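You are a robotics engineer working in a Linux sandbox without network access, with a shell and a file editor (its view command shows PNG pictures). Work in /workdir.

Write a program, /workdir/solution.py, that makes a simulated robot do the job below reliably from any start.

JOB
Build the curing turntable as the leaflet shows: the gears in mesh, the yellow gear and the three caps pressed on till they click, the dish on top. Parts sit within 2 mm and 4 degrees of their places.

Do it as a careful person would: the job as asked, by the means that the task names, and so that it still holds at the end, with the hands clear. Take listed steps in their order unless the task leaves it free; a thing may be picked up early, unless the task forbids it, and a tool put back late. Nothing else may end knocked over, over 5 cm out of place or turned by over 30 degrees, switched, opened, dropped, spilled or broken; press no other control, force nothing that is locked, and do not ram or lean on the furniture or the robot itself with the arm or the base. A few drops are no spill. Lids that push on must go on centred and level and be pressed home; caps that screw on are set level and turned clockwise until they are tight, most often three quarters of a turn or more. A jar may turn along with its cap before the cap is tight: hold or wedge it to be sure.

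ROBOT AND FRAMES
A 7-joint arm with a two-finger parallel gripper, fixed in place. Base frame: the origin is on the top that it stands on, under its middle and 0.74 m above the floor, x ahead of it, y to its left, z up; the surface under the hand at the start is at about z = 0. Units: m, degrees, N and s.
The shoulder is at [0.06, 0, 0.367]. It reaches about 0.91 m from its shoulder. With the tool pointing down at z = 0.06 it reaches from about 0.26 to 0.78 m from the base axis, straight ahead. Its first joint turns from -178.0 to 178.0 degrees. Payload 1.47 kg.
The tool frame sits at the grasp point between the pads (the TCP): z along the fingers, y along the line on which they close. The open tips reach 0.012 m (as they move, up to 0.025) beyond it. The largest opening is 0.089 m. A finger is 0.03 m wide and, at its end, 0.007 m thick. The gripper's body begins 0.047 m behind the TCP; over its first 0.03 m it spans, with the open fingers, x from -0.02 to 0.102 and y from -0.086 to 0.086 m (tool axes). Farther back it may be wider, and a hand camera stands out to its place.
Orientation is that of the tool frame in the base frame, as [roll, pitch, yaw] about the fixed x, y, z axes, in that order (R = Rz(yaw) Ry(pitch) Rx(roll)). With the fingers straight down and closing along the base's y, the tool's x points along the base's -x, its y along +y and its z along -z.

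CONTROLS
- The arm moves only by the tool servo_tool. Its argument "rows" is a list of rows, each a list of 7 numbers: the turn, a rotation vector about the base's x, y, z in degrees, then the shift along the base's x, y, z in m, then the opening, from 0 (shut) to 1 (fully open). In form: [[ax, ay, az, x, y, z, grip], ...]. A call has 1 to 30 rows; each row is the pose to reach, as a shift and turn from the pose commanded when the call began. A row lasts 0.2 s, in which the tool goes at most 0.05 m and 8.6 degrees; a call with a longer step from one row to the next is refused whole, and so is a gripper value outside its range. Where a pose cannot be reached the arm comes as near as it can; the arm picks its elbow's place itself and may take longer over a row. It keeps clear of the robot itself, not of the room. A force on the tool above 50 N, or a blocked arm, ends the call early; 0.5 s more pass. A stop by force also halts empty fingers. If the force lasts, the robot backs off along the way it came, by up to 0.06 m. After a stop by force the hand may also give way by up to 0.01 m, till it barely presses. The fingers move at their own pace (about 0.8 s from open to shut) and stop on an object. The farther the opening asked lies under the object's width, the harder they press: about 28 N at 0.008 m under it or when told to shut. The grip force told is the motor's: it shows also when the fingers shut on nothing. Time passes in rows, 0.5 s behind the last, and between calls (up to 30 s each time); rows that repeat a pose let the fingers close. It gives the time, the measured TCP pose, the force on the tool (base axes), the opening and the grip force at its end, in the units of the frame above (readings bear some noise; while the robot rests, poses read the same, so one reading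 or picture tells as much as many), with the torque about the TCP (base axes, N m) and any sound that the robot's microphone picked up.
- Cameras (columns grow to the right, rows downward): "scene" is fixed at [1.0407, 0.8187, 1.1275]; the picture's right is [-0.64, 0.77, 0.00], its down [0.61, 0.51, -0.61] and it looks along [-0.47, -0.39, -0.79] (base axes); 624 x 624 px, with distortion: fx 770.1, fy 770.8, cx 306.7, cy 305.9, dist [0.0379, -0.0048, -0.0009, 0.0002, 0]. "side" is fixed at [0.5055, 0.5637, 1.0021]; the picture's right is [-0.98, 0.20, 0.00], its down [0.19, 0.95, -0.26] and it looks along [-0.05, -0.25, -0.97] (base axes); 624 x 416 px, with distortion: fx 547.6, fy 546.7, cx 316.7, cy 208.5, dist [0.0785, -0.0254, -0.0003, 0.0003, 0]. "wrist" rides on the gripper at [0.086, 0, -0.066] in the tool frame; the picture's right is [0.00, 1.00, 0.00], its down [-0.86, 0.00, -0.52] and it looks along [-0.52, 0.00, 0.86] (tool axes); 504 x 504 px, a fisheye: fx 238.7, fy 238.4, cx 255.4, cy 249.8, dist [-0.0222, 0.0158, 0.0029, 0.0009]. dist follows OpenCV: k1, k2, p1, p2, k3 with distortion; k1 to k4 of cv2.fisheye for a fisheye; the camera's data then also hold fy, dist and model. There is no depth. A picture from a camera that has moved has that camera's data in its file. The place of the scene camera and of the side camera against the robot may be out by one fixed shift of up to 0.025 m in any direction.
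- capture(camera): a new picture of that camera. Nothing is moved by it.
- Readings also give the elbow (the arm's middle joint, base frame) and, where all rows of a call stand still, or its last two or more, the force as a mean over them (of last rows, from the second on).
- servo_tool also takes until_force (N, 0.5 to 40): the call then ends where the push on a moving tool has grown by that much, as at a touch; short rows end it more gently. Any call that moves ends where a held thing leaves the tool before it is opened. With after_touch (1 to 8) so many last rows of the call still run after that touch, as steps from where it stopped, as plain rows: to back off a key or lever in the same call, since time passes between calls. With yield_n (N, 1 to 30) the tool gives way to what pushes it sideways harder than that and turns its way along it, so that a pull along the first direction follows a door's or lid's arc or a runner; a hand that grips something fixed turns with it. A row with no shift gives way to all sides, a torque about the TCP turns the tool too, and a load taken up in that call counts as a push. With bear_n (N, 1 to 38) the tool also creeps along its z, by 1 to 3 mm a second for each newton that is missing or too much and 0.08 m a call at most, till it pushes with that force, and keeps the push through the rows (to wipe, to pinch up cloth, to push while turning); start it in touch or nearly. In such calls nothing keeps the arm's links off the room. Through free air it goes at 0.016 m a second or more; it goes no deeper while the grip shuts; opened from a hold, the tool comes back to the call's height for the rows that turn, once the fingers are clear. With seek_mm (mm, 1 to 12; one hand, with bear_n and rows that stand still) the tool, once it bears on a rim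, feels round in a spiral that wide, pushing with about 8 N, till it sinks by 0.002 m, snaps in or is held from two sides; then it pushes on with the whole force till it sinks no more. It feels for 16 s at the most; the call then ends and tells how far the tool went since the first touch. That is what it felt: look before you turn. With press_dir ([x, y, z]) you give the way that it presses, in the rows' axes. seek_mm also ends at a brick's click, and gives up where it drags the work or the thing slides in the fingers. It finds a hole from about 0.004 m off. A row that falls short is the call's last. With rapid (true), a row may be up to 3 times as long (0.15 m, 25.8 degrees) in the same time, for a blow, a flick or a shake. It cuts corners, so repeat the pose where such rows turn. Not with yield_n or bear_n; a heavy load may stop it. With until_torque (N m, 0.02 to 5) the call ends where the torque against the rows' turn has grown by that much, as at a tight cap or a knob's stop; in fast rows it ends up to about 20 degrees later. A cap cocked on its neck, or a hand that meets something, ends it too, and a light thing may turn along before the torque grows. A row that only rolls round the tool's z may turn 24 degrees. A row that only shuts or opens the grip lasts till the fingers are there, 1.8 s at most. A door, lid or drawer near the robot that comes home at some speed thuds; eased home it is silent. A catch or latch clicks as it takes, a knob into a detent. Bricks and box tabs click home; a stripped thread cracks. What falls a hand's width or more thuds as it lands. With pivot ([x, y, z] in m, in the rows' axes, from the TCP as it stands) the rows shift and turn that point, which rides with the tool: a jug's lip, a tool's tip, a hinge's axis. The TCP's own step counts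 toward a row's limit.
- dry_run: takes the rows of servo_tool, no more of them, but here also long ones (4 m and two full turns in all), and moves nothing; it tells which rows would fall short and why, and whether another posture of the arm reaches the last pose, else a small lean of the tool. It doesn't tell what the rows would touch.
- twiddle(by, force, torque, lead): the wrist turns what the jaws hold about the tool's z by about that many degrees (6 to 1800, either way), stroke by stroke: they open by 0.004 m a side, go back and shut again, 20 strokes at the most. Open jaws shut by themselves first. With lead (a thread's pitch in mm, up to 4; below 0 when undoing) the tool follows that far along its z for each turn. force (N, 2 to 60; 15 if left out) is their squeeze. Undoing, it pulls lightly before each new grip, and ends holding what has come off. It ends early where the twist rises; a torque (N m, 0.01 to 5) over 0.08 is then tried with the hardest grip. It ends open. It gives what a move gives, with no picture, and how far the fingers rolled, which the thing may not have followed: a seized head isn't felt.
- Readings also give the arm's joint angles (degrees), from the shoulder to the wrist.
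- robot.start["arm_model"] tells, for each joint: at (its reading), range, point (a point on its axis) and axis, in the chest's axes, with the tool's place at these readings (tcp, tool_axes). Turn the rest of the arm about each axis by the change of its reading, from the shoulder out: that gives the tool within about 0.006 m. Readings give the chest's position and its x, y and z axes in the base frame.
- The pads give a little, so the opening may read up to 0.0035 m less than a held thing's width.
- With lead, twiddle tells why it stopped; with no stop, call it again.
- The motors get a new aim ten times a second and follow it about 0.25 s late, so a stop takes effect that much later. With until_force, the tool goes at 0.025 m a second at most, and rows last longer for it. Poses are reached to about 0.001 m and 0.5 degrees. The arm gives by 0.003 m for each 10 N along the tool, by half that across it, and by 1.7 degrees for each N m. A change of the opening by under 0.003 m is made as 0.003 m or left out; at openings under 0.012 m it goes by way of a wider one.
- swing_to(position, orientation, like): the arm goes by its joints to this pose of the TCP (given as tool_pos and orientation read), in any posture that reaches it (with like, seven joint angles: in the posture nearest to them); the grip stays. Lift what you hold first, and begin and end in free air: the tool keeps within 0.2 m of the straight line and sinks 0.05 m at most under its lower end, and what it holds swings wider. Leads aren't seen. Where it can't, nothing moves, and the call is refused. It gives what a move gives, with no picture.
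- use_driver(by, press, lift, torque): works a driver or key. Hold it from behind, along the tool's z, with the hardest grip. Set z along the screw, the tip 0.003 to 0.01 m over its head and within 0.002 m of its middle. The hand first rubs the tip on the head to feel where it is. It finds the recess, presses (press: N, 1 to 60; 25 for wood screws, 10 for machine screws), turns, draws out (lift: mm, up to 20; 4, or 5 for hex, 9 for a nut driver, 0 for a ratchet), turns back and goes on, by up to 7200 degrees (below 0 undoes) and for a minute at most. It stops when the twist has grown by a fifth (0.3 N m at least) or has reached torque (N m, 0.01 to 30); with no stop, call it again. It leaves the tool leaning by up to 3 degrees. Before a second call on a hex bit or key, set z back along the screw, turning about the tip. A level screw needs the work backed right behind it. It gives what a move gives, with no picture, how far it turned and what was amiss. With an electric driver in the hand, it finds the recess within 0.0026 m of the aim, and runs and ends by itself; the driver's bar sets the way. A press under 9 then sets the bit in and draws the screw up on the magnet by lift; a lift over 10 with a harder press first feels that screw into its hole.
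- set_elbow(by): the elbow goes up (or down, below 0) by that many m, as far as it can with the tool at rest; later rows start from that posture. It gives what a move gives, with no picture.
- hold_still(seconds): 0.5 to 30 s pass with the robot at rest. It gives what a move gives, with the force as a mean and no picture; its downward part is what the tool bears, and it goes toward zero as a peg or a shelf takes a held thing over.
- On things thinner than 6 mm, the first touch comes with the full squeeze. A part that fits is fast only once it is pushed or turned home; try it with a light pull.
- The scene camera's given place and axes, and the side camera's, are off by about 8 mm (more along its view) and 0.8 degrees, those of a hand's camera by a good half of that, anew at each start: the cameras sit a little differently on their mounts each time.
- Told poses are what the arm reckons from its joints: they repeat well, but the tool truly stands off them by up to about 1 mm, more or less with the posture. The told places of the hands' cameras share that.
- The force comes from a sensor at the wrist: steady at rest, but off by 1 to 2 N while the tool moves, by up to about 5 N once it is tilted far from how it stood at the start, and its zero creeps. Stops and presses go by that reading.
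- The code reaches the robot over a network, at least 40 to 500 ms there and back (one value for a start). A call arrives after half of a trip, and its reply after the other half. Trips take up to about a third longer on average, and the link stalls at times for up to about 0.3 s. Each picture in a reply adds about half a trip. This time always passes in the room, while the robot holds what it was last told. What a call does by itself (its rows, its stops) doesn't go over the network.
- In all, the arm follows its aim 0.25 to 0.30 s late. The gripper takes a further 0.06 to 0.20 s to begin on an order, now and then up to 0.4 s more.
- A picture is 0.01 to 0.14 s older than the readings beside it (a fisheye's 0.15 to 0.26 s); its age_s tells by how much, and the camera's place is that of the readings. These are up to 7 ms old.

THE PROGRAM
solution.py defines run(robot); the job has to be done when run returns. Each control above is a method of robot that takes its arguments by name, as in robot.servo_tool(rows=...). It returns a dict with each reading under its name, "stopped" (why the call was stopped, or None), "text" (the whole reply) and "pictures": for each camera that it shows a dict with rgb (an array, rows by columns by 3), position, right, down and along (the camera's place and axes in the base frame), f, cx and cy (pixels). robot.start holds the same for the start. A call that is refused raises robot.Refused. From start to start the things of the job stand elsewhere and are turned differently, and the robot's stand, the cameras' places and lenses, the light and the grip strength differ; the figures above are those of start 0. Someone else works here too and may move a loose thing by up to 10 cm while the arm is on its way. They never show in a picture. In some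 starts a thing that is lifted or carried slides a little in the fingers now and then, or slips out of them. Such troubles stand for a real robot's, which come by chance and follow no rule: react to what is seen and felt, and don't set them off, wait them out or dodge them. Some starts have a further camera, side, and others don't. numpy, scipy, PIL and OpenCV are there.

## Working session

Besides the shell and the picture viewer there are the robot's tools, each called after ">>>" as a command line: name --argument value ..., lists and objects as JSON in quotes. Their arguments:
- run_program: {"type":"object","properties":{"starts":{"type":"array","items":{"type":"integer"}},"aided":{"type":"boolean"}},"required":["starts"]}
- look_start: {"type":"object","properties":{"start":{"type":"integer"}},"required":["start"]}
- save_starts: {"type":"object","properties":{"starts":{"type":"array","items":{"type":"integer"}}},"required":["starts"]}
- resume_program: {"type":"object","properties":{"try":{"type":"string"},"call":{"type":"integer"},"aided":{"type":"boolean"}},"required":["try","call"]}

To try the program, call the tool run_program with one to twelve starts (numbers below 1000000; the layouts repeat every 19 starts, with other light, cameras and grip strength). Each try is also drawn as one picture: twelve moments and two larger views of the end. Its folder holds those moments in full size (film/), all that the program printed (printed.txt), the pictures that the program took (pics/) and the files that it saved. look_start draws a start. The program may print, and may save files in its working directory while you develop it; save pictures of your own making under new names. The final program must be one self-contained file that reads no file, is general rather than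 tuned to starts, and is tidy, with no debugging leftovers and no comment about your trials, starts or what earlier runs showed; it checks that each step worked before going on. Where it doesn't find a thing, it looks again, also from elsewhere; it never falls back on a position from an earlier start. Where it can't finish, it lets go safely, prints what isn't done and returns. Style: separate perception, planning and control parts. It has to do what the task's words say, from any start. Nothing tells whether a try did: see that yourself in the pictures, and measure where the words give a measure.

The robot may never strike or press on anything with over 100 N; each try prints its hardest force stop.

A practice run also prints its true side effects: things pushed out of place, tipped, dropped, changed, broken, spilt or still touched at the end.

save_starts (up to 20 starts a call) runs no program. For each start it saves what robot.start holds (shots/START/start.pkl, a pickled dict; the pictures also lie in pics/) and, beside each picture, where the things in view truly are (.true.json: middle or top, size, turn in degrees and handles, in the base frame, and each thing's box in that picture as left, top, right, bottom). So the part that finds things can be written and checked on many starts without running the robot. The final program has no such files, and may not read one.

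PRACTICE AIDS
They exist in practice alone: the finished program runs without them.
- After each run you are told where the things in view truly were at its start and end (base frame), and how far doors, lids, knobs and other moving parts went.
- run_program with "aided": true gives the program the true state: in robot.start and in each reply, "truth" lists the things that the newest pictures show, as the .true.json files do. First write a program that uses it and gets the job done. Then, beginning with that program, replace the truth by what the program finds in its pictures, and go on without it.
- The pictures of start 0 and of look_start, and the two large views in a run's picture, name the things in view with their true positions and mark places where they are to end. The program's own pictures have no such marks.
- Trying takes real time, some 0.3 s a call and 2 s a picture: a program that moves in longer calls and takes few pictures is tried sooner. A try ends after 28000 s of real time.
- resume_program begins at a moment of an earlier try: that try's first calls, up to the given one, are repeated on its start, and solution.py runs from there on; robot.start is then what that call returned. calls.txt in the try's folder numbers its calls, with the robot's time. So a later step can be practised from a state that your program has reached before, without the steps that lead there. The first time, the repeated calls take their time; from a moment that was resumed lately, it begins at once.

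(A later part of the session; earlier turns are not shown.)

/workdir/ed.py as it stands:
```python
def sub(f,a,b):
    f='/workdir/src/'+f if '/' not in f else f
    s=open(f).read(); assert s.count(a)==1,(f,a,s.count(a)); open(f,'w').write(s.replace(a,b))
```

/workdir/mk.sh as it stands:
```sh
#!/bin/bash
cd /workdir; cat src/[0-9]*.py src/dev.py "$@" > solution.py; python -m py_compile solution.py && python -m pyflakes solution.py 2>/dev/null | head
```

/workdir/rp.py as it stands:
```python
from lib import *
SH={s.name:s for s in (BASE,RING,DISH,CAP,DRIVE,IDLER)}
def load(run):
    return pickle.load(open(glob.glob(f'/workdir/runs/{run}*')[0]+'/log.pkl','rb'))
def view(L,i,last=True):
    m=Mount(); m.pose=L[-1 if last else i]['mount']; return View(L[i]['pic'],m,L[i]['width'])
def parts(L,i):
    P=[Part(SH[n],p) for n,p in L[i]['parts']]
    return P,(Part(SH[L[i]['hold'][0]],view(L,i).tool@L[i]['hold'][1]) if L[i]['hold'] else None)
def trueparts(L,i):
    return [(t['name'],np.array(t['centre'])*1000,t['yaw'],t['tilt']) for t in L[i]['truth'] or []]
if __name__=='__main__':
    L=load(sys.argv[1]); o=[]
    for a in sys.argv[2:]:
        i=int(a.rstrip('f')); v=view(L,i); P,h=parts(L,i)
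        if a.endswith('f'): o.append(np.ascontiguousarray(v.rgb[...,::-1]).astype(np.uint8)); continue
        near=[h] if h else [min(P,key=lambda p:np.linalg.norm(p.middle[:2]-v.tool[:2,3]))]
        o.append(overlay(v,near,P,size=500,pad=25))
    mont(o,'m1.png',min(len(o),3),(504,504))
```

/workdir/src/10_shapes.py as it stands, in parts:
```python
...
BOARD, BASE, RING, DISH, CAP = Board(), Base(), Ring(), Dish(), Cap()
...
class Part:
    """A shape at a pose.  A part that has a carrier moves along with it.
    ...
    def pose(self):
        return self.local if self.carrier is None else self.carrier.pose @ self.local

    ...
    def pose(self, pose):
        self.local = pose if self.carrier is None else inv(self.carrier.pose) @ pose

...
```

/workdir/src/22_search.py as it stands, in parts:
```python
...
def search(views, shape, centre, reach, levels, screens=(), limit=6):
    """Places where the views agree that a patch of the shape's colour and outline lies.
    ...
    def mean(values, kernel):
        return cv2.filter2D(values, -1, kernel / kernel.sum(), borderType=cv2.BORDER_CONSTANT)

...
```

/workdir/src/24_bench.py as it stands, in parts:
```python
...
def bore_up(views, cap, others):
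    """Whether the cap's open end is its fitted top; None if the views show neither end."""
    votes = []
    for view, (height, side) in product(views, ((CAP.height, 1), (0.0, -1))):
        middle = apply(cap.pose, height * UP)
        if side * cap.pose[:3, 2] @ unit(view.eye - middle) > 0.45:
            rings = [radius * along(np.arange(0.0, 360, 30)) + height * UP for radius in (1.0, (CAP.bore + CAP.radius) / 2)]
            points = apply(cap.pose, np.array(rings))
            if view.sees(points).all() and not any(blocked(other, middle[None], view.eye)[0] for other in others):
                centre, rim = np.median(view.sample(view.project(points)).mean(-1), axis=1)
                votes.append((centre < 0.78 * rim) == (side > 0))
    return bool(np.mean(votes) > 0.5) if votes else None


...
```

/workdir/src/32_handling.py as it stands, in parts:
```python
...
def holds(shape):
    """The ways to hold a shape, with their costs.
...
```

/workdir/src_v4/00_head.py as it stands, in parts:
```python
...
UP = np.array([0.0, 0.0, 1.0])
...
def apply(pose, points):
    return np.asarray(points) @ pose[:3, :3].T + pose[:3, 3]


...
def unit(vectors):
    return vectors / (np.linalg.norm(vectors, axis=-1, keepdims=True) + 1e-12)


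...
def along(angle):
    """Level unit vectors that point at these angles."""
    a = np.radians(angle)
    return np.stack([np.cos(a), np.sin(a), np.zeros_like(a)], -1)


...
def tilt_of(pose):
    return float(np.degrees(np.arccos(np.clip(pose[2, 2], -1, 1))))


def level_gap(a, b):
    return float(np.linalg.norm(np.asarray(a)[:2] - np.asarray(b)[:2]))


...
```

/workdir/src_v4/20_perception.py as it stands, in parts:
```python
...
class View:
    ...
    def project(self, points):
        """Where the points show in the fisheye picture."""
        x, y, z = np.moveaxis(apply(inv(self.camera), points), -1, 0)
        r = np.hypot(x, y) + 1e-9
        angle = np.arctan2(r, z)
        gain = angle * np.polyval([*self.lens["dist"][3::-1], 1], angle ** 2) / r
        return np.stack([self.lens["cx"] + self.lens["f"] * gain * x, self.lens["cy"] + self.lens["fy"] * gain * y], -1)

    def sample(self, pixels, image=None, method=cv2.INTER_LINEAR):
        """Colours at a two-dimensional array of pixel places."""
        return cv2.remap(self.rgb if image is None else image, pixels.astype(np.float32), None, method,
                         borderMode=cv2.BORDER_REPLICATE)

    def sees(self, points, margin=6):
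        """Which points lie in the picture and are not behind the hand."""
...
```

View /workdir/m1.png

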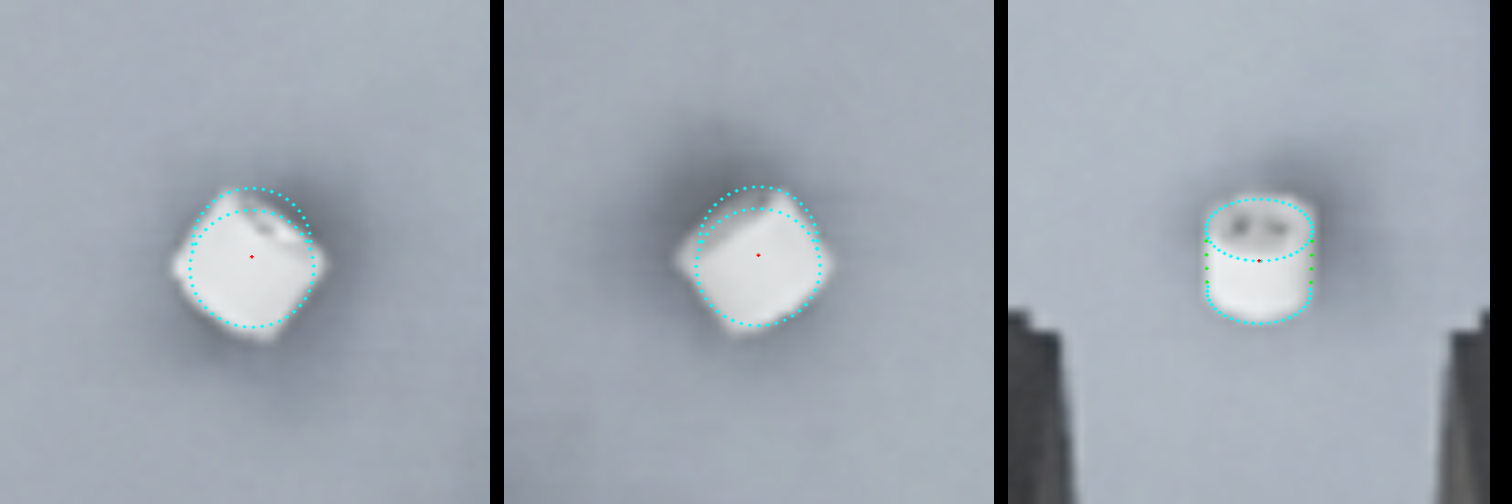

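```bash
cd /workdir && cat > t39.py <<'E'
from t8 import *
R=[];ims=[]
for r in sorted(glob.glob('runs/01[5-9]*/log.pkl')+glob.glob('runs/02*/log.pkl')):
    L=pickle.load(open(r,'rb'))
    for i in range(3,len(L)):
        if L[i]['hold'] or not L[i]['parts']: continue
        v=view(L,i)
        if v.tool[2,3]>90: continue
        nb=1+len(L[i].get('built',[]))
        caps=[Part(CAP,p) for n,p in L[i]['parts'][nb:] if n=='cap' and level_gap(p[:3,3],v.tool[:3,3])<30]
        if not caps: continue
        cap=caps[0]
        for k in range(max(0,i-4),i):
            v=view(L,k)
            if level_gap(v.tool[:3,3],cap.middle)>75 or v.tool[2,3]<120 or v.tool[2,3]>200: continue
            for height,side in ((CAP.height,1),(0.,-1)):
                m=apply(cap.pose,height*UP)
                if side*cap.pose[:3,2]@unit(v.eye-m)>0.45:
                    P=apply(cap.pose,np.array([rad*along(np.arange(0.,360,30))+height*UP for rad in (1.0,2.0,4.9)]))
                    if not v.sees(P).all(): continue
                    g=v.sample(v.project(P)).mean(-1); rim=np.median(g[2])
                    R.append((round(tilt_of(cap.pose)),np.median(g[0])/rim,np.percentile(g[:2],15)/rim,r[5:18],k))
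for t in (0,90,180):
    X=np.array([x[1:3] for x in R if abs(x[0]-t)<30]); print(t,len(X))
    X=X[np.argsort(X[:,1])]
    print(X[:12].T if t==0 else X.T)
E
python t39.py
```

```text
0 134
[[0.99 0.98 1.   1.   0.98 0.99 1.   1.   0.99 1.   0.99 0.99]
 [0.97 0.98 0.98 0.98 0.98 0.98 0.98 0.98 0.98 0.98 0.98 0.98]]
90 10
[[0.76 0.77 0.86 0.96 0.92 1.03 0.97 0.96 0.98 1.02]
 [0.58 0.58 0.75 0.78 0.89 0.89 0.9  0.94 0.96 0.97]]
180 24
[[0.18 0.16 0.17 0.19 0.29 0.18 0.21 0.22 0.22 0.27 0.24 0.2  0.29 0.24 0.22 0.23 0.22 0.26 0.27 0.31 0.28 0.26 0.27 0.32]
 [0.11 0.15 0.15 0.15 0.16 0.16 0.16 0.16 0.17 0.17 0.17 0.17 0.18 0.18 0.19 0.2  0.2  0.2  0.21 0.22 0.22 0.23 0.24 0.26]]
```

```bash
cd /workdir && python - <<'E'
from ed import sub
sub('24_bench.py','''            rings = [radius * along(np.arange(0.0, 360, 30)) + height * UP for radius in (1.0, (CAP.bore + CAP.radius) / 2)]
''','''            rings = [radius * along(np.arange(0.0, 360, 30)) + height * UP for radius in (1.0, 2.0, (CAP.bore + CAP.radius) / 2)]
''')
sub('24_bench.py','''                centre, rim = np.median(view.sample(view.project(points)).mean(-1), axis=1)
                votes.append((centre < 0.78 * rim) == (side > 0))
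''','''                shades = view.sample(view.project(points)).mean(-1)
                votes.append((np.percentile(shades[:2], 15) < 0.84 * np.median(shades[2])) == (side > 0))
''')
E
nproc; ls runs | grep -v 02[3-9] | tr '\n' ' ' | cut -c1-1500
```

```text
2
002_start0 003_start0 004_start0 005_start0 006_start13 006_start3 006_start5 006_start6 006_start8 006_start9 007_start12 008_start12 009_start12 010_start12 011_start0 011_start1 011_start10 011_start11 011_start18 011_start3 011_start4 011_start9 012_start11 013_start0 013_start3 013_start4 013_start9 014_start10 014_start11 014_start18 014_start2 014_start5 014_start6 014_start7 014_start8 015_start1 015_start12 015_start13 015_start14 015_start15 015_start16 015_start17 016_start10 016_start16 016_start2 016_start6 017_start2 018_start6 019_start2 020_start10 021_start102 021_start104 021_start107 021_start95 021_start98 021_start99 
```

```bash
cd /workdir && cp -r src src_v5 && ./mk.sh
```

```text
(no output)
```

>>> run_program --starts '[99,300,301,302,303,304,305,306,307,309]' --aided false

```text
start 99: the program ran to its end; ended at 704 s after 429 calls; force stops 0; side effects: none; picture: runs/028_start99/film.png
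truly, at the start (base frame, m): turntable base middle [0.318, 0.235, 0.047], turned 99.0 degrees; orange idler gear middle [0.289, 0.404, 0.015], turned -1.0 degrees; orange idler gear middle [0.223, 0.392, 0.017], turned -20.0 degrees; orange idler gear middle [0.081, 0.317, 0.017], turned 36.0 degrees; blue ring gear middle [0.525, 0.223, 0.025], turned -180.0 degrees; white drip dish middle [0.175, 0.222, 0.02], turned -180.0 degrees; yellow drive gear middle [0.36, 0.366, 0.017], turned -114.0 degrees; white axle cap middle [0.412, 0.332, 0.014], turned -160.0 degrees; white axle cap middle [0.428, 0.393, 0.014], turned -144.0 degrees; white axle cap middle [0.712, 0.279, 0.006], turned 134.0 degrees; turntable kit board middle [0.35, 0.262, 0.004], turned -180.0 degrees; turntable leaflet middle [0.557, -0.012, 0.133], turned 179.0 degrees
truly, at the end (base frame, m): turntable base middle [0.319, 0.236, 0.047], turned 99.0 degrees; orange idler gear middle [0.289, 0.231, 0.07], turned 33.0 degrees; orange idler gear middle [0.338, 0.213, 0.07], turned -53.0 degrees; orange idler gear middle [0.33, 0.264, 0.07], turned 128.0 degrees; blue ring gear middle [0.319, 0.237, 0.077], turned 143.0 degrees; white drip dish middle [0.319, 0.236, 0.099], turned 125.0 degrees; yellow drive gear middle [0.319, 0.236, 0.07], turned -124.0 degrees; white axle cap middle [0.289, 0.231, 0.084], turned -160.0 degrees; white axle cap middle [0.338, 0.212, 0.084], turned -154.0 degrees; white axle cap middle [0.33, 0.264, 0.084], turned 114.0 degrees; turntable kit board middle [0.351, 0.263, 0.004], turned -180.0 degrees; turntable leaflet middle [0.557, -0.012, 0.133], turned 179.0 degrees; green protection board middle [0.295, 0.201, -0.233], turned 180.0 degrees; teal lithium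 cell middle [0.324, 0.279, -0.233], turned 180.0 degrees; teal lithium cell middle [0.373, 0.279, -0.233], turned 180.0 degrees; brass thumb nut middle [0.425, 0.213, -0.236], turned 180.0 degrees
dish: it can't be fitted as it is held
The turntable is built.
pictures 84 calls 429 cpu 59 elbow 40

start 300: the program ran to its end; ended at 758 s after 424 calls; force stops 0; side effects: none; picture: runs/028_start300/film.png
truly, at the start (base frame, m): turntable base middle [0.228, -0.367, 0.047], turned 10.0 degrees; orange idler gear middle [0.373, -0.295, 0.017], turned 85.0 degrees; orange idler gear middle [0.379, -0.231, 0.017], turned 95.0 degrees; orange idler gear middle [0.395, -0.118, 0.014], turned -71.0 degrees; blue ring gear middle [0.217, -0.567, 0.025], turned 85.0 degrees; white drip dish middle [0.249, -0.219, 0.02], turned 85.0 degrees; yellow drive gear middle [0.351, -0.438, 0.017], turned -148.0 degrees; white axle cap middle [0.398, -0.387, 0.014], turned 9.0 degrees; white axle cap middle [0.339, -0.61, 0.014], turned 85.0 degrees; white axle cap middle [0.253, -0.772, 0.006], turned 32.0 degrees; turntable leaflet middle [-0.006, -0.561, 0.133], turned 89.0 degrees; turntable kit board middle [0.273, -0.397, 0.004], turned 85.0 degrees
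truly, at the end (base frame, m): turntable base middle [0.228, -0.368, 0.047], turned 10.0 degrees; orange idler gear middle [0.223, -0.338, 0.07], turned 103.0 degrees; orange idler gear middle [0.205, -0.387, 0.07], turned 73.0 degrees; orange idler gear middle [0.256, -0.378, 0.07], turned -49.0 degrees; blue ring gear middle [0.228, -0.368, 0.077], turned 66.0 degrees; white drip dish middle [0.229, -0.368, 0.099], turned 64.0 degrees; yellow drive gear middle [0.228, -0.368, 0.07], turned -128.0 degrees; white axle cap middle [0.223, -0.338, 0.084], turned -1.0 degrees; white axle cap middle [0.205, -0.387, 0.084], turned 115.0 degrees; white axle cap middle [0.256, -0.378, 0.084], turned 41.0 degrees; turntable kit board middle [0.273, -0.397, 0.004], turned 85.0 degrees; turntable leaflet middle [-0.006, -0.561, 0.133], turned 89.0 degrees
idler: it has been moved
The turntable is built.
pictures 87 calls 424 cpu 133 elbow 22

start 301: the program ran to its end; ended at 744 s after 413 calls; force stops 0; side effects: none; picture: runs/028_start301/film.png
truly, at the start (base frame, m): turntable base middle [0.287, -0.3, 0.047], turned 179.0 degrees; orange idler gear middle [0.358, -0.207, 0.017], turned 91.0 degrees; orange idler gear middle [0.302, -0.015, 0.009], turned 121.0 degrees; orange idler gear middle [0.421, -0.022, 0.009], turned -149.0 degrees; blue ring gear middle [0.231, -0.494, 0.025], turned 91.0 degrees; white drip dish middle [0.227, -0.144, 0.02], turned 91.0 degrees; yellow drive gear middle [0.415, -0.379, 0.014], turned 158.0 degrees; white axle cap middle [0.356, -0.477, 0.014], turned 91.0 degrees; white axle cap middle [0.356, -0.523, 0.014], turned 91.0 degrees; white axle cap middle [0.323, -0.653, 0.006], turned 123.0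 degrees; turntable kit board middle [0.269, -0.318, 0.004], turned 91.0 degrees
truly, at the end (base frame, m): turntable base middle [0.288, -0.301, 0.047], turned 179.0 degrees; orange idler gear middle [0.314, -0.286, 0.07], turned -5.0 degrees; orange idler gear middle [0.262, -0.285, 0.07], turned -63.0 degrees; blue ring gear middle [0.288, -0.301, 0.077], turned 103.0 degrees; white drip dish middle [0.289, -0.301, 0.099], turned 70.0 degrees; yellow drive gear middle [0.288, -0.301, 0.07], turned -103.0 degrees; white axle cap middle [0.287, -0.331, 0.084], turned 100.0 degrees; white axle cap middle [0.314, -0.286, 0.084], turned 110.0 degrees; white axle cap middle [0.262, -0.285, 0.084], turned 93.0 degrees; turntable kit board middle [0.27, -0.319, 0.004], turned 91.0 degrees; turntable leaflet middle [0.016, -0.486, 0.133], turned 90.0 degrees
The turntable is built.
pictures 76 calls 413 cpu 89 elbow 53

start 302: the program ran to its end; ended at 859 s after 484 calls; force stops 0; side effects: none; picture: runs/028_start302/film.png
truly, at the start (base frame, m): turntable base middle [0.318, -0.307, 0.047], turned 72.0 degrees; orange idler gear middle [0.36, -0.2, 0.017], turned 90.0 degrees; orange idler gear middle [0.275, -0.032, 0.017], turned -94.0 degrees; orange idler gear middle [0.397, 0.011, 0.009], turned -116.0 degrees; blue ring gear middle [0.23, -0.485, 0.025], turned 90.0 degrees; white drip dish middle [0.23, -0.135, 0.02], turned 90.0 degrees; yellow drive gear middle [0.355, -0.42, 0.017], turned 90.0 degrees; white axle cap middle [0.355, -0.47, 0.014], turned 90.0 degrees; white axle cap middle [0.355, -0.516, 0.014], turned 90.0 degrees; white axle cap middle [0.342, -0.653, 0.006], turned 141.0 degrees; turntable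 kit board middle [0.27, -0.31, 0.004], turned 90.0 degrees; turntable leaflet middle [0.004, -0.493, 0.133], turned 95.0 degrees
truly, at the end (base frame, m): turntable base middle [0.318, -0.307, 0.047], turned 72.0 degrees; orange idler gear middle [0.29, -0.298, 0.07], turned -170.0 degrees; orange idler gear middle [0.325, -0.337, 0.07], turned -80.0 degrees; orange idler gear middle [0.34, -0.287, 0.07], turned -140.0 degrees; blue ring gear middle [0.319, -0.307, 0.077], turned 116.0 degrees; white drip dish middle [0.319, -0.307, 0.099], turned 75.0 degrees; yellow drive gear middle [0.318, -0.307, 0.07], turned 90.0 degrees; white axle cap middle [0.29, -0.298, 0.084], turned 100.0 degrees; white axle cap middle [0.325, -0.337, 0.084], turned 100.0 degrees; white axle cap middle [0.341, -0.287, 0.084], turned 152.0 degrees; turntable kit board middle [0.27, -0.31, 0.004], turned 90.0 degrees; turntable leaflet middle [0.004, -0.493, 0.133], turned 95.0 degrees
idler: it has been moved
dish: it slipped out of the fingers
dish: it slipped out of the fingers
The turntable is built.
pictures 105 calls 484 cpu 82 elbow 43

start 303: the program ran to its end; ended at 552 s after 350 calls; force stops 0; side effects: none; picture: runs/028_start303/film.png
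truly, at the start (base frame, m): turntable base middle [0.352, -0.018, 0.047], turned 135.0 degrees; orange idler gear middle [0.405, 0.123, 0.017], turned -68.0 degrees; orange idler gear middle [0.252, 0.337, 0.009], turned -60.0 degrees; orange idler gear middle [0.307, 0.148, 0.017], turned -118.0 degrees; blue ring gear middle [0.46, -0.157, 0.025], turned 135.0 degrees; white drip dish middle [0.214, 0.092, 0.02], turned 135.0 degrees; yellow drive gear middle [0.464, 0.05, 0.017], turned 24.0 degrees; white axle cap middle [0.539, -0.059, 0.014], turned 135.0 degrees; white axle cap middle [0.571, -0.092, 0.014], turned 135.0 degrees; white axle cap middle [0.603, -0.124, 0.014], turned 135.0 degrees; turntable leaflet middle [0.302, -0.311, 0.133], turned 134.0 degrees; wax tin middle [0.594, -0.523, 0.122], turned 135.0 degrees; felt pad middle [0.509, -0.608, 0.128], turned 135.0 degrees; sanding block middle [0.7, -0.431, 0.125], turned 135.0 degrees
truly, at the end (base frame, m): turntable base middle [0.352, -0.019, 0.047], turned 135.0 degrees; orange idler gear middle [0.331, -0.04, 0.07], turned -140.0 degrees; orange idler gear middle [0.345, 0.01, 0.07], turned -80.0 degrees; orange idler gear middle [0.381, -0.026, 0.07], turned -170.0 degrees; blue ring gear middle [0.353, -0.018, 0.077], turned -172.0 degrees; white drip dish middle [0.353, -0.017, 0.099], turned 94.0 degrees; yellow drive gear middle [0.352, -0.019, 0.07], turned 34.0 degrees; white axle cap middle [0.331, -0.04, 0.084], turned 134.0 degrees; white axle cap middle [0.381, -0.026, 0.084], turned 144.0 degrees; white axle cap middle [0.344, 0.011, 0.084], turned 145.0 degrees; turntable kit board middle [0.366, -0.004, 0.004], turned 135.0 degrees; turntable leaflet middle [0.302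, -0.311, 0.133], turned 134.0 degrees
The turntable is built.
pictures 69 calls 350 cpu 48 elbow 22

start 304: the program ran to its end; ended at 700 s after 399 calls; force stops 0; side effects: none; picture: runs/028_start304/film.png
truly, at the start (base frame, m): turntable base middle [0.419, 0.243, 0.047], turned -179.0 degrees; orange idler gear middle [0.306, 0.405, 0.014], turned -19.0 degrees; orange idler gear middle [0.241, 0.398, 0.016], turned 70.0 degrees; orange idler gear middle [0.169, 0.371, 0.017], turned -31.0 degrees; blue ring gear middle [0.595, 0.227, 0.025], turned -179.0 degrees; white drip dish middle [0.245, 0.218, 0.02], turned -179.0 degrees; yellow drive gear middle [0.387, 0.338, 0.017], turned 56.0 degrees; white axle cap middle [0.466, 0.367, 0.014], turned 128.0 degrees; white axle cap middle [0.623, 0.353, 0.014], turned -179.0 degrees; white axle cap middle [0.793, 0.239, 0.006], turned -137.0 degrees; turntable kit board middle [0.419, 0.263, 0.004], turned -179.0 degrees
truly, at the end (base frame, m): turntable base middle [0.42, 0.243, 0.047], turned -179.0 degrees; orange idler gear middle [0.421, 0.213, 0.07], turned 62.0 degrees; orange idler gear middle [0.446, 0.259, 0.07], turned 3.0 degrees; orange idler gear middle [0.394, 0.258, 0.07], turned -60.0 degrees; blue ring gear middle [0.42, 0.243, 0.077], turned -134.0 degrees; white drip dish middle [0.42, 0.243, 0.099], turned 161.0 degrees; yellow drive gear middle [0.42, 0.243, 0.07], turned 16.0 degrees; white axle cap middle [0.421, 0.213, 0.084], turned 119.0 degrees; white axle cap middle [0.445, 0.259, 0.084], turned -179.0 degrees; white axle cap middle [0.393, 0.257, 0.084], turned -102.0 degrees; turntable kit board middle [0.419, 0.263, 0.004], turned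 -179.0 degrees; turntable leaflet middle [0.595, -0.014, 0.133], turned -180.0 degrees
The turntable is built.
pictures 77 calls 399 cpu 135 elbow 35

start 305: the program ran to its end; ended at 637 s after 369 calls; force stops 0; side effects: none; picture: runs/028_start305/film.png
truly, at the start (base frame, m): turntable base middle [0.24, -0.4, 0.047], turned 88.0 degrees; orange idler gear middle [0.39, -0.331, 0.017], turned 64.0 degrees; orange idler gear middle [0.36, -0.26, 0.017], turned 119.0 degrees; orange idler gear middle [0.401, -0.204, 0.017], turned -15.0 degrees; blue ring gear middle [0.212, -0.574, 0.025], turned 88.0 degrees; white drip dish middle [0.227, -0.225, 0.02], turned 88.0 degrees; yellow drive gear middle [0.336, -0.466, 0.017], turned -87.0 degrees; white axle cap middle [0.387, -0.464, 0.014], turned -19.0 degrees; white axle cap middle [0.336, -0.61, 0.014], turned 88.0 degrees; white axle cap middle [0.334, -0.656, 0.014], turned 88.0 degrees; turntable kit board middle [0.26, -0.401, 0.004], turned 88.0 degrees; turntable leaflet middle [-0.01, -0.58, 0.133], turned 90.0 degrees
truly, at the end (base frame, m): turntable base middle [0.24, -0.401, 0.047], turned 88.0 degrees; orange idler gear middle [0.21, -0.4, 0.07], turned 146.0 degrees; orange idler gear middle [0.254, -0.428, 0.07], turned 147.0 degrees; orange idler gear middle [0.256, -0.376, 0.07], turned -35.0 degrees; blue ring gear middle [0.241, -0.401, 0.077], turned 132.0 degrees; white drip dish middle [0.241, -0.401, 0.099], turned 68.0 degrees; yellow drive gear middle [0.24, -0.401, 0.07], turned -107.0 degrees; white axle cap middle [0.21, -0.4, 0.084], turned -29.0 degrees; white axle cap middle [0.254, -0.428, 0.084], turned 88.0 degrees; white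 axle cap middle [0.256, -0.376, 0.084], turned 88.0 degrees; turntable kit board middle [0.26, -0.402, 0.004], turned 88.0 degrees; turntable leaflet middle [-0.01, -0.58, 0.133], turned 90.0 degrees
The turntable is built.
pictures 69 calls 369 cpu 46 elbow 19

start 306: the program ran to its end; ended at 653 s after 390 calls; force stops 0; side effects: none; picture: runs/028_start306/film.png
truly, at the start (base frame, m): turntable base middle [0.224, -0.435, 0.047], turned -75.0 degrees; orange idler gear middle [0.383, -0.289, 0.017], turned 24.0 degrees; orange idler gear middle [0.405, -0.086, 0.009], turned -114.0 degrees; orange idler gear middle [0.395, -0.192, 0.017], turned 8.0 degrees; blue ring gear middle [0.23, -0.585, 0.025], turned 90.0 degrees; white drip dish middle [0.23, -0.235, 0.02], turned 90.0 degrees; yellow drive gear middle [0.392, -0.395, 0.017], turned 145.0 degrees; white axle cap middle [0.331, -0.424, 0.014], turned 67.0 degrees; white axle cap middle [0.384, -0.477, 0.014], turned 109.0 degrees; white axle cap middle [0.355, -0.662, 0.014], turned 90.0 degrees; turntable kit board middle [0.27, -0.41, 0.004], turned 90.0 degrees; turntable leaflet middle [0.013, -0.537, 0.133], turned 89.0 degrees
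truly, at the end (base frame, m): turntable base middle [0.224, -0.436, 0.047], turned -75.0 degrees; orange idler gear middle [0.253, -0.428, 0.07], turned -40.0 degrees; orange idler gear middle [0.216, -0.464, 0.07], turned -129.0 degrees; orange idler gear middle [0.203, -0.415, 0.07], turned 50.0 degrees; blue ring gear middle [0.224, -0.435, 0.077], turned 92.0 degrees; white drip dish middle [0.225, -0.435, 0.099], turned 70.0 degrees; yellow drive gear middle [0.224, -0.436, 0.07], turned 175.0 degrees; white axle cap middle [0.253, -0.428, 0.084], turned 57.0 degrees; white axle cap middle [0.203, -0.414, 0.084], turned 99.0 degrees; white axle cap middle [0.217, -0.465, 0.084], turned 43.0 degrees; turntable kit board middle [0.27, -0.41, 0.004], turned 90.0 degrees; turntable leaflet middle [0.013, -0.537, 0.133], turned 89.0 degrees
The turntable is built.
pictures 73 calls 390 cpu 130 elbow 44

start 307: the program ran to its end; ended at 924 s after 513 calls; force stops 0; side effects: none; picture: runs/028_start307/film.png
truly, at the start (base frame, m): turntable base middle [0.253, -0.409, 0.047], turned 14.0 degrees; orange idler gear middle [0.388, -0.341, 0.016], turned -49.0 degrees; orange idler gear middle [0.305, -0.257, 0.017], turned -132.0 degrees; orange idler gear middle [0.422, -0.141, 0.009], turned 131.0 degrees; blue ring gear middle [0.211, -0.588, 0.025], turned 91.0 degrees; white drip dish middle [0.207, -0.238, 0.02], turned 91.0 degrees; yellow drive gear middle [0.335, -0.522, 0.017], turned 91.0 degrees; white axle cap middle [0.401, -0.477, 0.007], turned -87.0 degrees; white axle cap middle [0.336, -0.618, 0.014], turned 91.0 degrees; white axle cap middle [0.149, -0.663, 0.014], turned -105.0 degrees; turntable leaflet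 middle [-0.01, -0.58, 0.133], turned 90.0 degrees
truly, at the end (base frame, m): turntable base middle [0.253, -0.41, 0.047], turned 14.0 degrees; orange idler gear middle [0.246, -0.381, 0.07], turned 102.0 degrees; orange idler gear middle [0.232, -0.431, 0.07], turned 14.0 degrees; orange idler gear middle [0.282, -0.418, 0.07], turned -137.0 degrees; blue ring gear middle [0.254, -0.41, 0.077], turned 119.0 degrees; white drip dish middle [0.255, -0.409, 0.099], turned 80.0 degrees; yellow drive gear middle [0.253, -0.41, 0.07], turned 121.0 degrees; white axle cap middle [0.246, -0.381, 0.084], turned -168.0 degrees; white axle cap middle [0.232, -0.431, 0.084], turned 103.0 degrees; white axle cap middle [0.282, -0.418, 0.084], turned -105.0 degrees; turntable kit board middle [0.249, -0.413, 0.004], turned 91.0 degrees
idler: it has been moved
cap: it slipped out of the fingers
dish: it does not sit in its place
The turntable is built.
pictures 107 calls 513 cpu 154 elbow 111

start 309: the program ran to its end; ended at 662 s after 384 calls; force stops 0; side effects: none; picture: runs/028_start309/film.png
truly, at the start (base frame, m): turntable base middle [0.247, -0.33, 0.047], turned 97.0 degrees; orange idler gear middle [0.402, -0.231, 0.017], turned 18.0 degrees; orange idler gear middle [0.28, -0.035, 0.017], turned 76.0 degrees; orange idler gear middle [0.368, -0.125, 0.017], turned -159.0 degrees; blue ring gear middle [0.24, -0.484, 0.025], turned 93.0 degrees; white drip dish middle [0.223, -0.135, 0.02], turned 93.0 degrees; yellow drive gear middle [0.352, -0.355, 0.017], turned 169.0 degrees; white axle cap middle [0.341, -0.304, 0.014], turned 80.0 degrees; white axle cap middle [0.401, -0.333, 0.014], turned -160.0 degrees; white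 axle cap middle [0.413, -0.669, 0.006], turned -4.0 degrees; turntable leaflet middle [0.007, -0.452, 0.133], turned 91.0 degrees; turntable kit board middle [0.271, -0.308, 0.004], turned 93.0 degrees
truly, at the end (base frame, m): turntable base middle [0.248, -0.33, 0.047], turned 97.0 degrees; orange idler gear middle [0.218, -0.334, 0.07], turned -51.0 degrees; orange idler gear middle [0.26, -0.303, 0.07], turned 38.0 degrees; orange idler gear middle [0.266, -0.354, 0.07], turned -140.0 degrees; blue ring gear middle [0.248, -0.33, 0.077], turned 152.0 degrees; white drip dish middle [0.248, -0.33, 0.099], turned 62.0 degrees; yellow drive gear middle [0.248, -0.33, 0.07], turned 139.0 degrees; white axle cap middle [0.218, -0.334, 0.084], turned 60.0 degrees; white axle cap middle [0.266, -0.354, 0.084], turned -170.0 degrees; white axle cap middle [0.259, -0.303, 0.084], turned 4.0 degrees; turntable kit board middle [0.272, -0.308, 0.004], turned 93.0 degrees; turntable leaflet middle [0.007, -0.452, 0.133], turned 91.0 degrees
The turntable is built.
pictures 77 calls 384 cpu 99 elbow 30
```

```bash
cd /workdir; cat fin.py; ls runs/028_start303; for r in runs/028_*; do echo $r; grep -A12 "> verify  \(ring\|dish\)" $r/trace.txt | grep "best_fit\|< track_base" | cut -c1-110 | tr -s ' ' | tr '\n' '|'; echo; done
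```

```text
import pickle,glob,sys,numpy as np
for r in sorted(sum([glob.glob('runs/'+a+'*') for a in sys.argv[1:]],[])):
    try: L=pickle.load(open(r+'/log.pkl','rb'))
    except Exception: continue
    t=L[-1]['truth']
    if not t: continue
    if r.endswith('14') and '-v' in sys.argv: print(t[0])
    b=[x for x in t if 'base' in x['name']]
    if not b: continue
    b=np.array(b[0]['centre'])*1000
    print(r[5:],[(x['name'].split()[1],np.round(np.array(x['centre'])*1000-b,2).tolist(),x['tilt']) for x in t if x['name'].split()[1] in('ring','drip','drive')])
calls.txt
film
film.png
log.pkl
pics
printed.txt
solution.py
trace.txt
runs/028_start300
 < track_base (v76, v77, v78) base[ 227.5 -366.9 46.5] y9.9 t0.0 True| < best_fit (0.73, ring[ 227.9 -367. 77.1] y-14.4 t0.3)| < best_fit (0.85, dish[ 249.3 -218.3 19.7] y-5.8 t0.2)| < track_base (v84, v85, v86) base[ 227.3 -366.7 46.5] y10.0 t0.0 True| < best_fit (0.93, dish[ 228.3 -366.6 98.4] y-26.6 t0.2)|
runs/028_start301
 < track_base (v65, v66, v67) base[ 287.8 -302. 46.5] y178.9 t0.0 True| < best_fit (0.72, ring[ 288. -301.7 77. ] y12.9 t0.8)| < best_fit (0.92, dish[ 228.2 -145.1 18.7] y-6.3 t0.2)| < track_base (v73, v74, v75) base[ 287.8 -302. 46.5] y179.0 t0.0 True| < best_fit (0.95, dish[ 288.8 -302.1 98.9] y-24.3 t0.2)|
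runs/028_start302
 < track_base (v72, v73, v74) base[ 318.7 -306.5 46.5] y72.2 t0.0 True| < best_fit (0.73, ring[ 318.1 -306.3 77.1] y26.3 t0.6)| < best_fit (0.90, dish[ 230.3 -134.4 19.4] y-4.1 t0.1)| < track_base (v102, v103, v104) base[ 318.7 -306.5 46.5] y72.2 t0.0 True| < best_fit (0.94, dish[ 319.9 -306.3 99. ] y-6.7 t0.1)|
runs/028_start303
 < track_base (v58, v59, v60) base[352. -19.4 46.5] y134.6 t0.0 True| < best_fit (0.72, ring[352.3 -19.6 77.6] y48.4 t0.6)| < best_fit (0.95, dish[214.5 90.8 19.3] y-4.2 t0.2)| < track_base (v66, v67, v68) base[352.2 -19.5 46.5] y134.7 t0.0 True| < best_fit (0.96, dish[352.5 -18.5 99.3] y-42.8 t0.2)|
runs/028_start304
 < track_base (v66, v67, v68) base[419.2 243.9 46.5] y-178.5 t0.0 True| < best_fit (0.72, ring[419.2 244.3 77.2] y46.1 t0.9)| < best_fit (0.93, dish[244.6 219.4 19.3] y0.6 t0.2)| < track_base (v74, v75, v76) base[419.3 243.9 46.5] y-178.3 t0.0 True| < best_fit (0.90, dish[419.1 244.2 98.6] y-16.6 t0.1)|
runs/028_start305
 < track_base (v58, v59, v60) base[ 242.1 -400.8 46.5] y87.5 t0.0 True| < best_fit (0.72, ring[ 242.9 -400.6 76.9] y41.9 t0.6)| < best_fit (0.97, dish[ 229. -225. 19.1] y0.7 t0.6)| < track_base (v66, v67, v68) base[ 242. -400.8 46.5] y87.8 t0.0 True| < best_fit (0.96, dish[ 243.2 -400.7 98.7] y-21.2 t0.2)|
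runs/028_start306
 < track_base (v62, v63, v64) base[ 223.8 -436.5 46.5] y-74.9 t0.0 True| < best_fit (0.71, ring[ 223.9 -436.2 77.3] y1.8 t0.3)| < best_fit (0.96, dish[ 229.8 -236.5 19.5] y1.5 t0.4)| < track_base (v70, v71, v72) base[ 223.8 -436.7 46.5] y-74.9 t0.0 True| < best_fit (0.93, dish[ 224.5 -436.5 98.6] y-17.4 t0.2)|
runs/028_start307
 < track_base (v85, v86, v87) base[ 254. -410.6 46.5] y13.8 t0.0 True| < best_fit (0.71, ring[ 254.2 -410.3 77.2] y28.7 t0.4)| < best_fit (0.95, dish[ 207.9 -238.8 19.7] y3.5 t0.1)| < track_base (v93, v94, v95) base[ 254. -410.5 46.5] y13.7 t0.0 True| < best_fit (0.94, dish[ 255.2 -409.8 99.1] y-6.1 t0.1)|
runs/028_start309
 < track_base (v66, v67, v68) base[ 246.7 -330.5 46.5] y96.8 t0.0 True| < best_fit (0.70, ring[ 247. -330.3 77.1] y62.4 t0.4)| < best_fit (0.91, dish[ 221.9 -135.2 19.5] y-0.6 t0.0)| < track_base (v74, v75, v76) base[ 246.5 -330.6 46.5] y97.0 t0.0 True| < best_fit (0.92, dish[ 247.3 -330.1 99. ] y-28.5 t0.4)|
runs/028_start99
 < track_base (v61, v62, v63) base[318.4 235.6 46.5] y98.9 t0.0 True| < best_fit (0.72, ring[318. 236.2 77.2] y-37.4 t0.5)| < best_fit (0.93, dish[175.3 221.7 19.7] y-0.7 t0.3)| < track_base (v81, v82, v83) base[318.2 235.3 46.5] y99.1 t0.0 True| < best_fit (0.97, dish[318.7 236.1 98.6] y23.8 t0.3)|
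```

```bash
cd /workdir && for r in 305 303; do sed -n '/> insert  dish/,/< seated/p' runs/028_start$r/trace.txt | grep -v "< best_fit (0...., dish.*t[0-9][0-9]" | cut -c1-175 | tr -s ' ' | tail -32; grep -B3 "> insert  dish" runs/028_start$r/trace.txt | cut -c1-150; echo; done
```

```text
 > insert dish@0
 > hover dish@0
 < plan_fitting [ 274.4 -356.3 123.1] h-36 l0
 > carry [ 274.4 -356.3 123.1] h-36 l0
 > measure_hold 
 < best_fit (0.88, dish[ 242.5 -401.2 128.6] y-20.2 t0.3)
 < best_fit (0.88, dish[ 242.5 -401.2 128.7] y-20.3 t0.3)
 < best_fit (0.80, dish[ 242.5 -401.2 128.7] y-20.3 t0.3)
 < find_in_hand (0.88, dish[ 242.5 -401.2 128.6] y-20.2 t0.3)
 < measure_hold (v65, dish[ 242.5 -401.2 128.6] y-20.2 t0.3)
 < best_fit (0.65, ring[ 243.1 -400.7 76.5] y41.9 t0.0)
 < ring_unmoved (v65) base[ 242.1 -400.8 46.5] y87.5 t0.0 True
 < plan_fitting [ 274.2 -356.4 123. ] h-36 l0
 < hover [ 274.2 -356.4 123. ] h-36 l0
 #350 607.5 [ 274.5 -356.5 123.2] F [ 0.3 -0.1 0.6] T [0.01, 0.04, 0.0] w4.8 stopped in row 26: the force on the tool changed by as much as was asked; the commanded pos
 #351 608.8 [ 274. -356.3 123.3] F [ 0.4 -0.5 0.3] T [0.11, 0.04, 0.0] w4.8
 #352 610.2 [ 274.3 -356.6 123.2] F [ 0.5 -0.5 2.4] T [0.06, 0.06, -0.01] w4.8
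 #353 611.6 [ 274.3 -356.7 123.2] F [-0.3 0.8 5.7] T [0.09, 0.06, 0.0] w4.8
 #354 613.0 [ 274.3 -356.6 123.2] F [ 0.6 -0.7 0.8] T [0.08, 0.07, 0.0] w4.8
 < lower 0.22
 > release 
 #355 614.9 [ 274.4 -356.6 123.3] F [ 0.3 -0.3 0.4] T [0.07, 0.04, 0.0] w16.6
 > verify dish@0
 > locate_base 
 < fit (v66, v67, v68) base[ 242. -400.8 46.5] y87.8 t0.0 0.64
 < track_base (v66, v67, v68) base[ 242. -400.8 46.5] y87.8 t0.0 True
 < locate_base (v66, v67, v68)
 < best_fit (0.96, dish[ 243.2 -400.7 98.7] y-21.2 t0.2)
 < seated True
      #343 590.1 [ 243.5 -172.5   44.2] F [ 0.1 -0.6  0.1] T [0.1, 0.03, 0.01] w16.6
      #344 592.1 [ 243.5 -172.5   44.2] F [ 0.1 -0.5  0.2] T [0.11, 0.01, 0.01] w4.8
      < fit (v64) dish[ 228.4 -225.4   19.5] y-0.6 t0.2 0.88
  > insert  dish@0

 > insert dish@0
 > hover dish@0
 < plan_fitting [390.7 20.7 123.6] h-43 l0
 > carry [390.7 20.7 123.6] h-43 l0
 > measure_hold 
 < best_fit (0.86, dish[352.1 -19.3 129.4] y-43.3 t0.6)
 < best_fit (0.88, dish[352.1 -19.3 129.4] y-43.3 t0.6)
 < best_fit (0.78, dish[352.1 -19.3 129.4] y-43.3 t0.6)
 < find_in_hand (0.86, dish[352.1 -19.3 129.4] y-43.3 t0.6)
 < measure_hold (v65, dish[352.1 -19.3 129.4] y-43.3 t0.6)
 < best_fit (0.62, ring[351.8 -20.1 76.5] y48.4 t0.0)
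 < ring_unmoved (v65) base[352. -19.4 46.5] y134.6 t0.0 True
 < plan_fitting [390.1 20.8 122.4] h-43 l0
 < hover [390.1 20.8 122.4] h-43 l0
 #331 528.7 [390.6 21.1 123.1] F [-0.2 -0.5 0.5] T [0.07, 0.0, 0.01] w4.8 stopped in row 27: the force on the tool changed by as much as was asked; the commanded pose n
 #332 529.7 [390.6 21.1 123.1] F [-0.2 -0.6 0.3] T [0.09, -0.01, 0.01] w4.8
 #333 531.0 [390.7 21.2 123.1] F [-1. -0.6 2.8] T [0.09, 0.03, 0.01] w4.8
 #334 532.2 [391.1 21.3 123.1] F [-2. -0.6 5.4] T [0.06, 0.04, -0.01] w4.8
 #335 533.4 [390.1 21.2 123.1] F [-0. -0.2 0.5] T [0.07, -0.05, 0.0] w4.8
 < lower 0.69
 > release 
 #336 534.9 [390.1 21.2 123. ] F [-0.2 -0.2 0.2] T [0.05, -0.03, 0.0] w16.8
 > verify dish@0
 > locate_base 
 < fit (v66, v67, v68) base[352.2 -19.5 46.5] y134.7 t0.0 0.78
 < track_base (v66, v67, v68) base[352.2 -19.5 46.5] y134.7 t0.0 True
 < locate_base (v66, v67, v68)
 < best_fit (0.96, dish[352.5 -18.5 99.3] y-42.8 t0.2)
 < seated True
      #323 509.1 [217.7 144.9  44.1] F [-0.3 -0.6  0. ] T [0.09, -0.04, 0.01] w16.8
      #324 510.8 [217.3 145.1  44.1] F [-0.4 -0.5  0.2] T [0.09, -0.04, -0.01] w4.8
      < fit (v64) dish[213.3  89.2  19.6] y-3.6 t0.5 0.85
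  > insert  dish@0
```

```bash
cd /workdir && cat > t40.py <<'E'
from t8 import *
import re
num=r'-?[\d.]+'
for shape in (RING,DISH):
  print(shape.name,'nominal',[h.pose[1,3].round(2) for _,h in holds(shape) if h.ready][:1]); R=[]
  for r in sorted(sum([glob.glob('runs/'+a+'*/trace.txt') for a in sys.argv[1:]],[])):
    s=open(r).read()
    for blk in s.split('> insert  '+shape.name)[1:]:
        blk=blk.split('> install')[0].split('> recover')[0]
        h=re.findall(r'< hover \[([^\]]*)\] h(-?\d+)',blk); rel=re.search(r'> release \n\s*#\d+ [\d.]+ \[([^\]]*)\]',blk)
        ver=blk.split('> verify')[-1]
        b=re.findall(r'< track_base \([^)]*\) base\[([^\]]*)\]',ver); f=re.findall(r'< best_fit \([\d.]+, '+shape.name+r'\[([^\]]*)\]',ver)
        if not(h and rel and b and f) or '> verify' not in blk: continue
        v=lambda t:np.array(t.split(),float)[:2]
        goal,hd,tool,base,fin=v(h[-1][0]),float(h[-1][1]),v(rel.group(1)),v(b[-1]),v(f[-1])
        A=np.array([along(hd)[:2],along(hd+90)[:2]]); side=np.sign((A@(tool-fin))[1]); A[1]*=side
        R.append(np.r_[A@(goal-base),A@(tool-goal),A@(tool-fin),A@(fin-base),np.linalg.norm(fin-base),side])
  R=np.array(R); print(' planned hold x y | tool-goal | final hold | final offset | norm side'); print(R if '-v' in sys.argv else '',len(R)); print(R.mean(0),'\n',R.std(0),R[:,8].max())
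E
python t40.py 015 028 -v
```

```text
ring nominal [np.float64(50.32)]
 planned hold x y | tool-goal | final hold | final offset | norm side
[[-0.07 51.22  0.02  0.22 -0.12 51.13  0.07  0.31  0.32 -1.  ]
 [ 0.47 50.42  0.14  0.04  0.52 50.51  0.09 -0.05  0.1  -1.  ]
 [ 0.61 50.8  -0.31  0.07 -0.43 50.27  0.73  0.6   0.95 -1.  ]
 [ 0.68 50.44 -0.32 -0.43  0.46 50.4  -0.1  -0.39  0.4  -1.  ]
 [-0.69 50.83 -0.24  0.33 -1.3  50.57  0.37  0.6   0.71  1.  ]
 [-0.59 50.75 -0.26  0.1  -0.77 50.67 -0.08  0.18  0.2   1.  ]
 [ 0.46 50.22 -0.21 -0.36  0.27 50.27 -0.01 -0.41  0.41 -1.  ]
 [-0.55 50.67  0.15 -0.49 -0.24 50.5  -0.17 -0.32  0.36 -1.  ]
 [-0.32 51.52 -0.28  0.15 -0.05 51.37 -0.56  0.3   0.63 -1.  ]
 [ 0.63 50.28  0.34 -0.42  0.74 49.58  0.23  0.28  0.36 -1.  ]
 [-0.04 50.67  0.    0.   -0.39 50.87  0.35 -0.19  0.4  -1.  ]
 [ 0.05 50.87 -0.   -0.36 -0.5  51.12  0.55 -0.61  0.82 -1.  ]
 [-0.19 50.55  0.04  0.22  0.11 50.96 -0.26 -0.18  0.32 -1.  ]
 [-0.25 50.56 -0.43  0.56 -0.6  50.77 -0.08  0.35  0.36  1.  ]
 [-0.26 50.2   0.08 -0.27 -0.35 50.25  0.17 -0.32  0.36 -1.  ]
 [-0.29 50.81 -0.13 -0.59  0.18 50.62 -0.6  -0.41  0.72 -1.  ]] 16
[-0.02 50.68 -0.09 -0.08 -0.16 50.61  0.04 -0.02  0.46 -0.62] 
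 [0.44 0.34 0.21 0.33 0.51 0.42 0.35 0.38 0.23 0.78] 0.9486832980504778
dish nominal [np.float64(54.54)]
 planned hold x y | tool-goal | final hold | final offset | norm side
[[ 0.03 55.15  0.79  0.16  0.37 53.99  0.45  1.32  1.39  1.  ]
 [ 0.06 55.05  0.07  0.07 -0.14 54.55  0.26  0.58  0.63  1.  ]
 [ 0.66 55.03  0.14 -0.01  0.5  54.76  0.3   0.26  0.4   1.  ]
 [ 0.07 55.16  0.36 -0.04 -0.2  54.21  0.63  0.91  1.1   1.  ]
 [-0.2  54.21  0.68  0.34  0.71 54.36 -0.23  0.19  0.3   1.  ]
 [-0.17 56.1   0.41 -0.28  0.18 55.06  0.06  0.76  0.76  1.  ]
 [ 0.27 54.94  0.17  0.25 -0.04 54.31  0.48  0.88  1.    1.  ]
 [ 0.93 55.21  0.1   0.35  0.2  54.99  0.83  0.57  1.    1.  ]
 [ 0.45 54.91 -0.46  0.36 -1.06 54.65  1.05  0.62  1.22  1.  ]
 [ 0.23 55.32 -0.27  0.29  0.42 54.68 -0.46  0.94  1.04  1.  ]
 [-0.04 54.8  -0.41 -0.3  -0.5  54.14  0.05  0.36  0.36  1.  ]
 [-0.05 54.85  0.28 -0.04 -0.68 54.02  0.91  0.79  1.2   1.  ]
 [ 0.07 54.77  0.35  0.22  0.08 54.34  0.33  0.65  0.73  1.  ]
 [ 1.01 55.13  0.19  0.38  0.29 54.46  0.91  1.05  1.39  1.  ]
 [ 0.09 55.48 -0.17  0.1  -0.07 54.64 -0.02  0.94  0.94  1.  ]
 [ 0.   55.13  0.35 -0.37 -0.53 54.4   0.87  0.35  0.94  1.  ]] 16
[ 0.21 55.08  0.16  0.09 -0.03 54.47  0.4   0.7   0.9   1.  ] 
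 [0.35 0.38 0.34 0.24 0.46 0.3  0.43 0.3  0.33 0.  ] 1.3892443989449936
```

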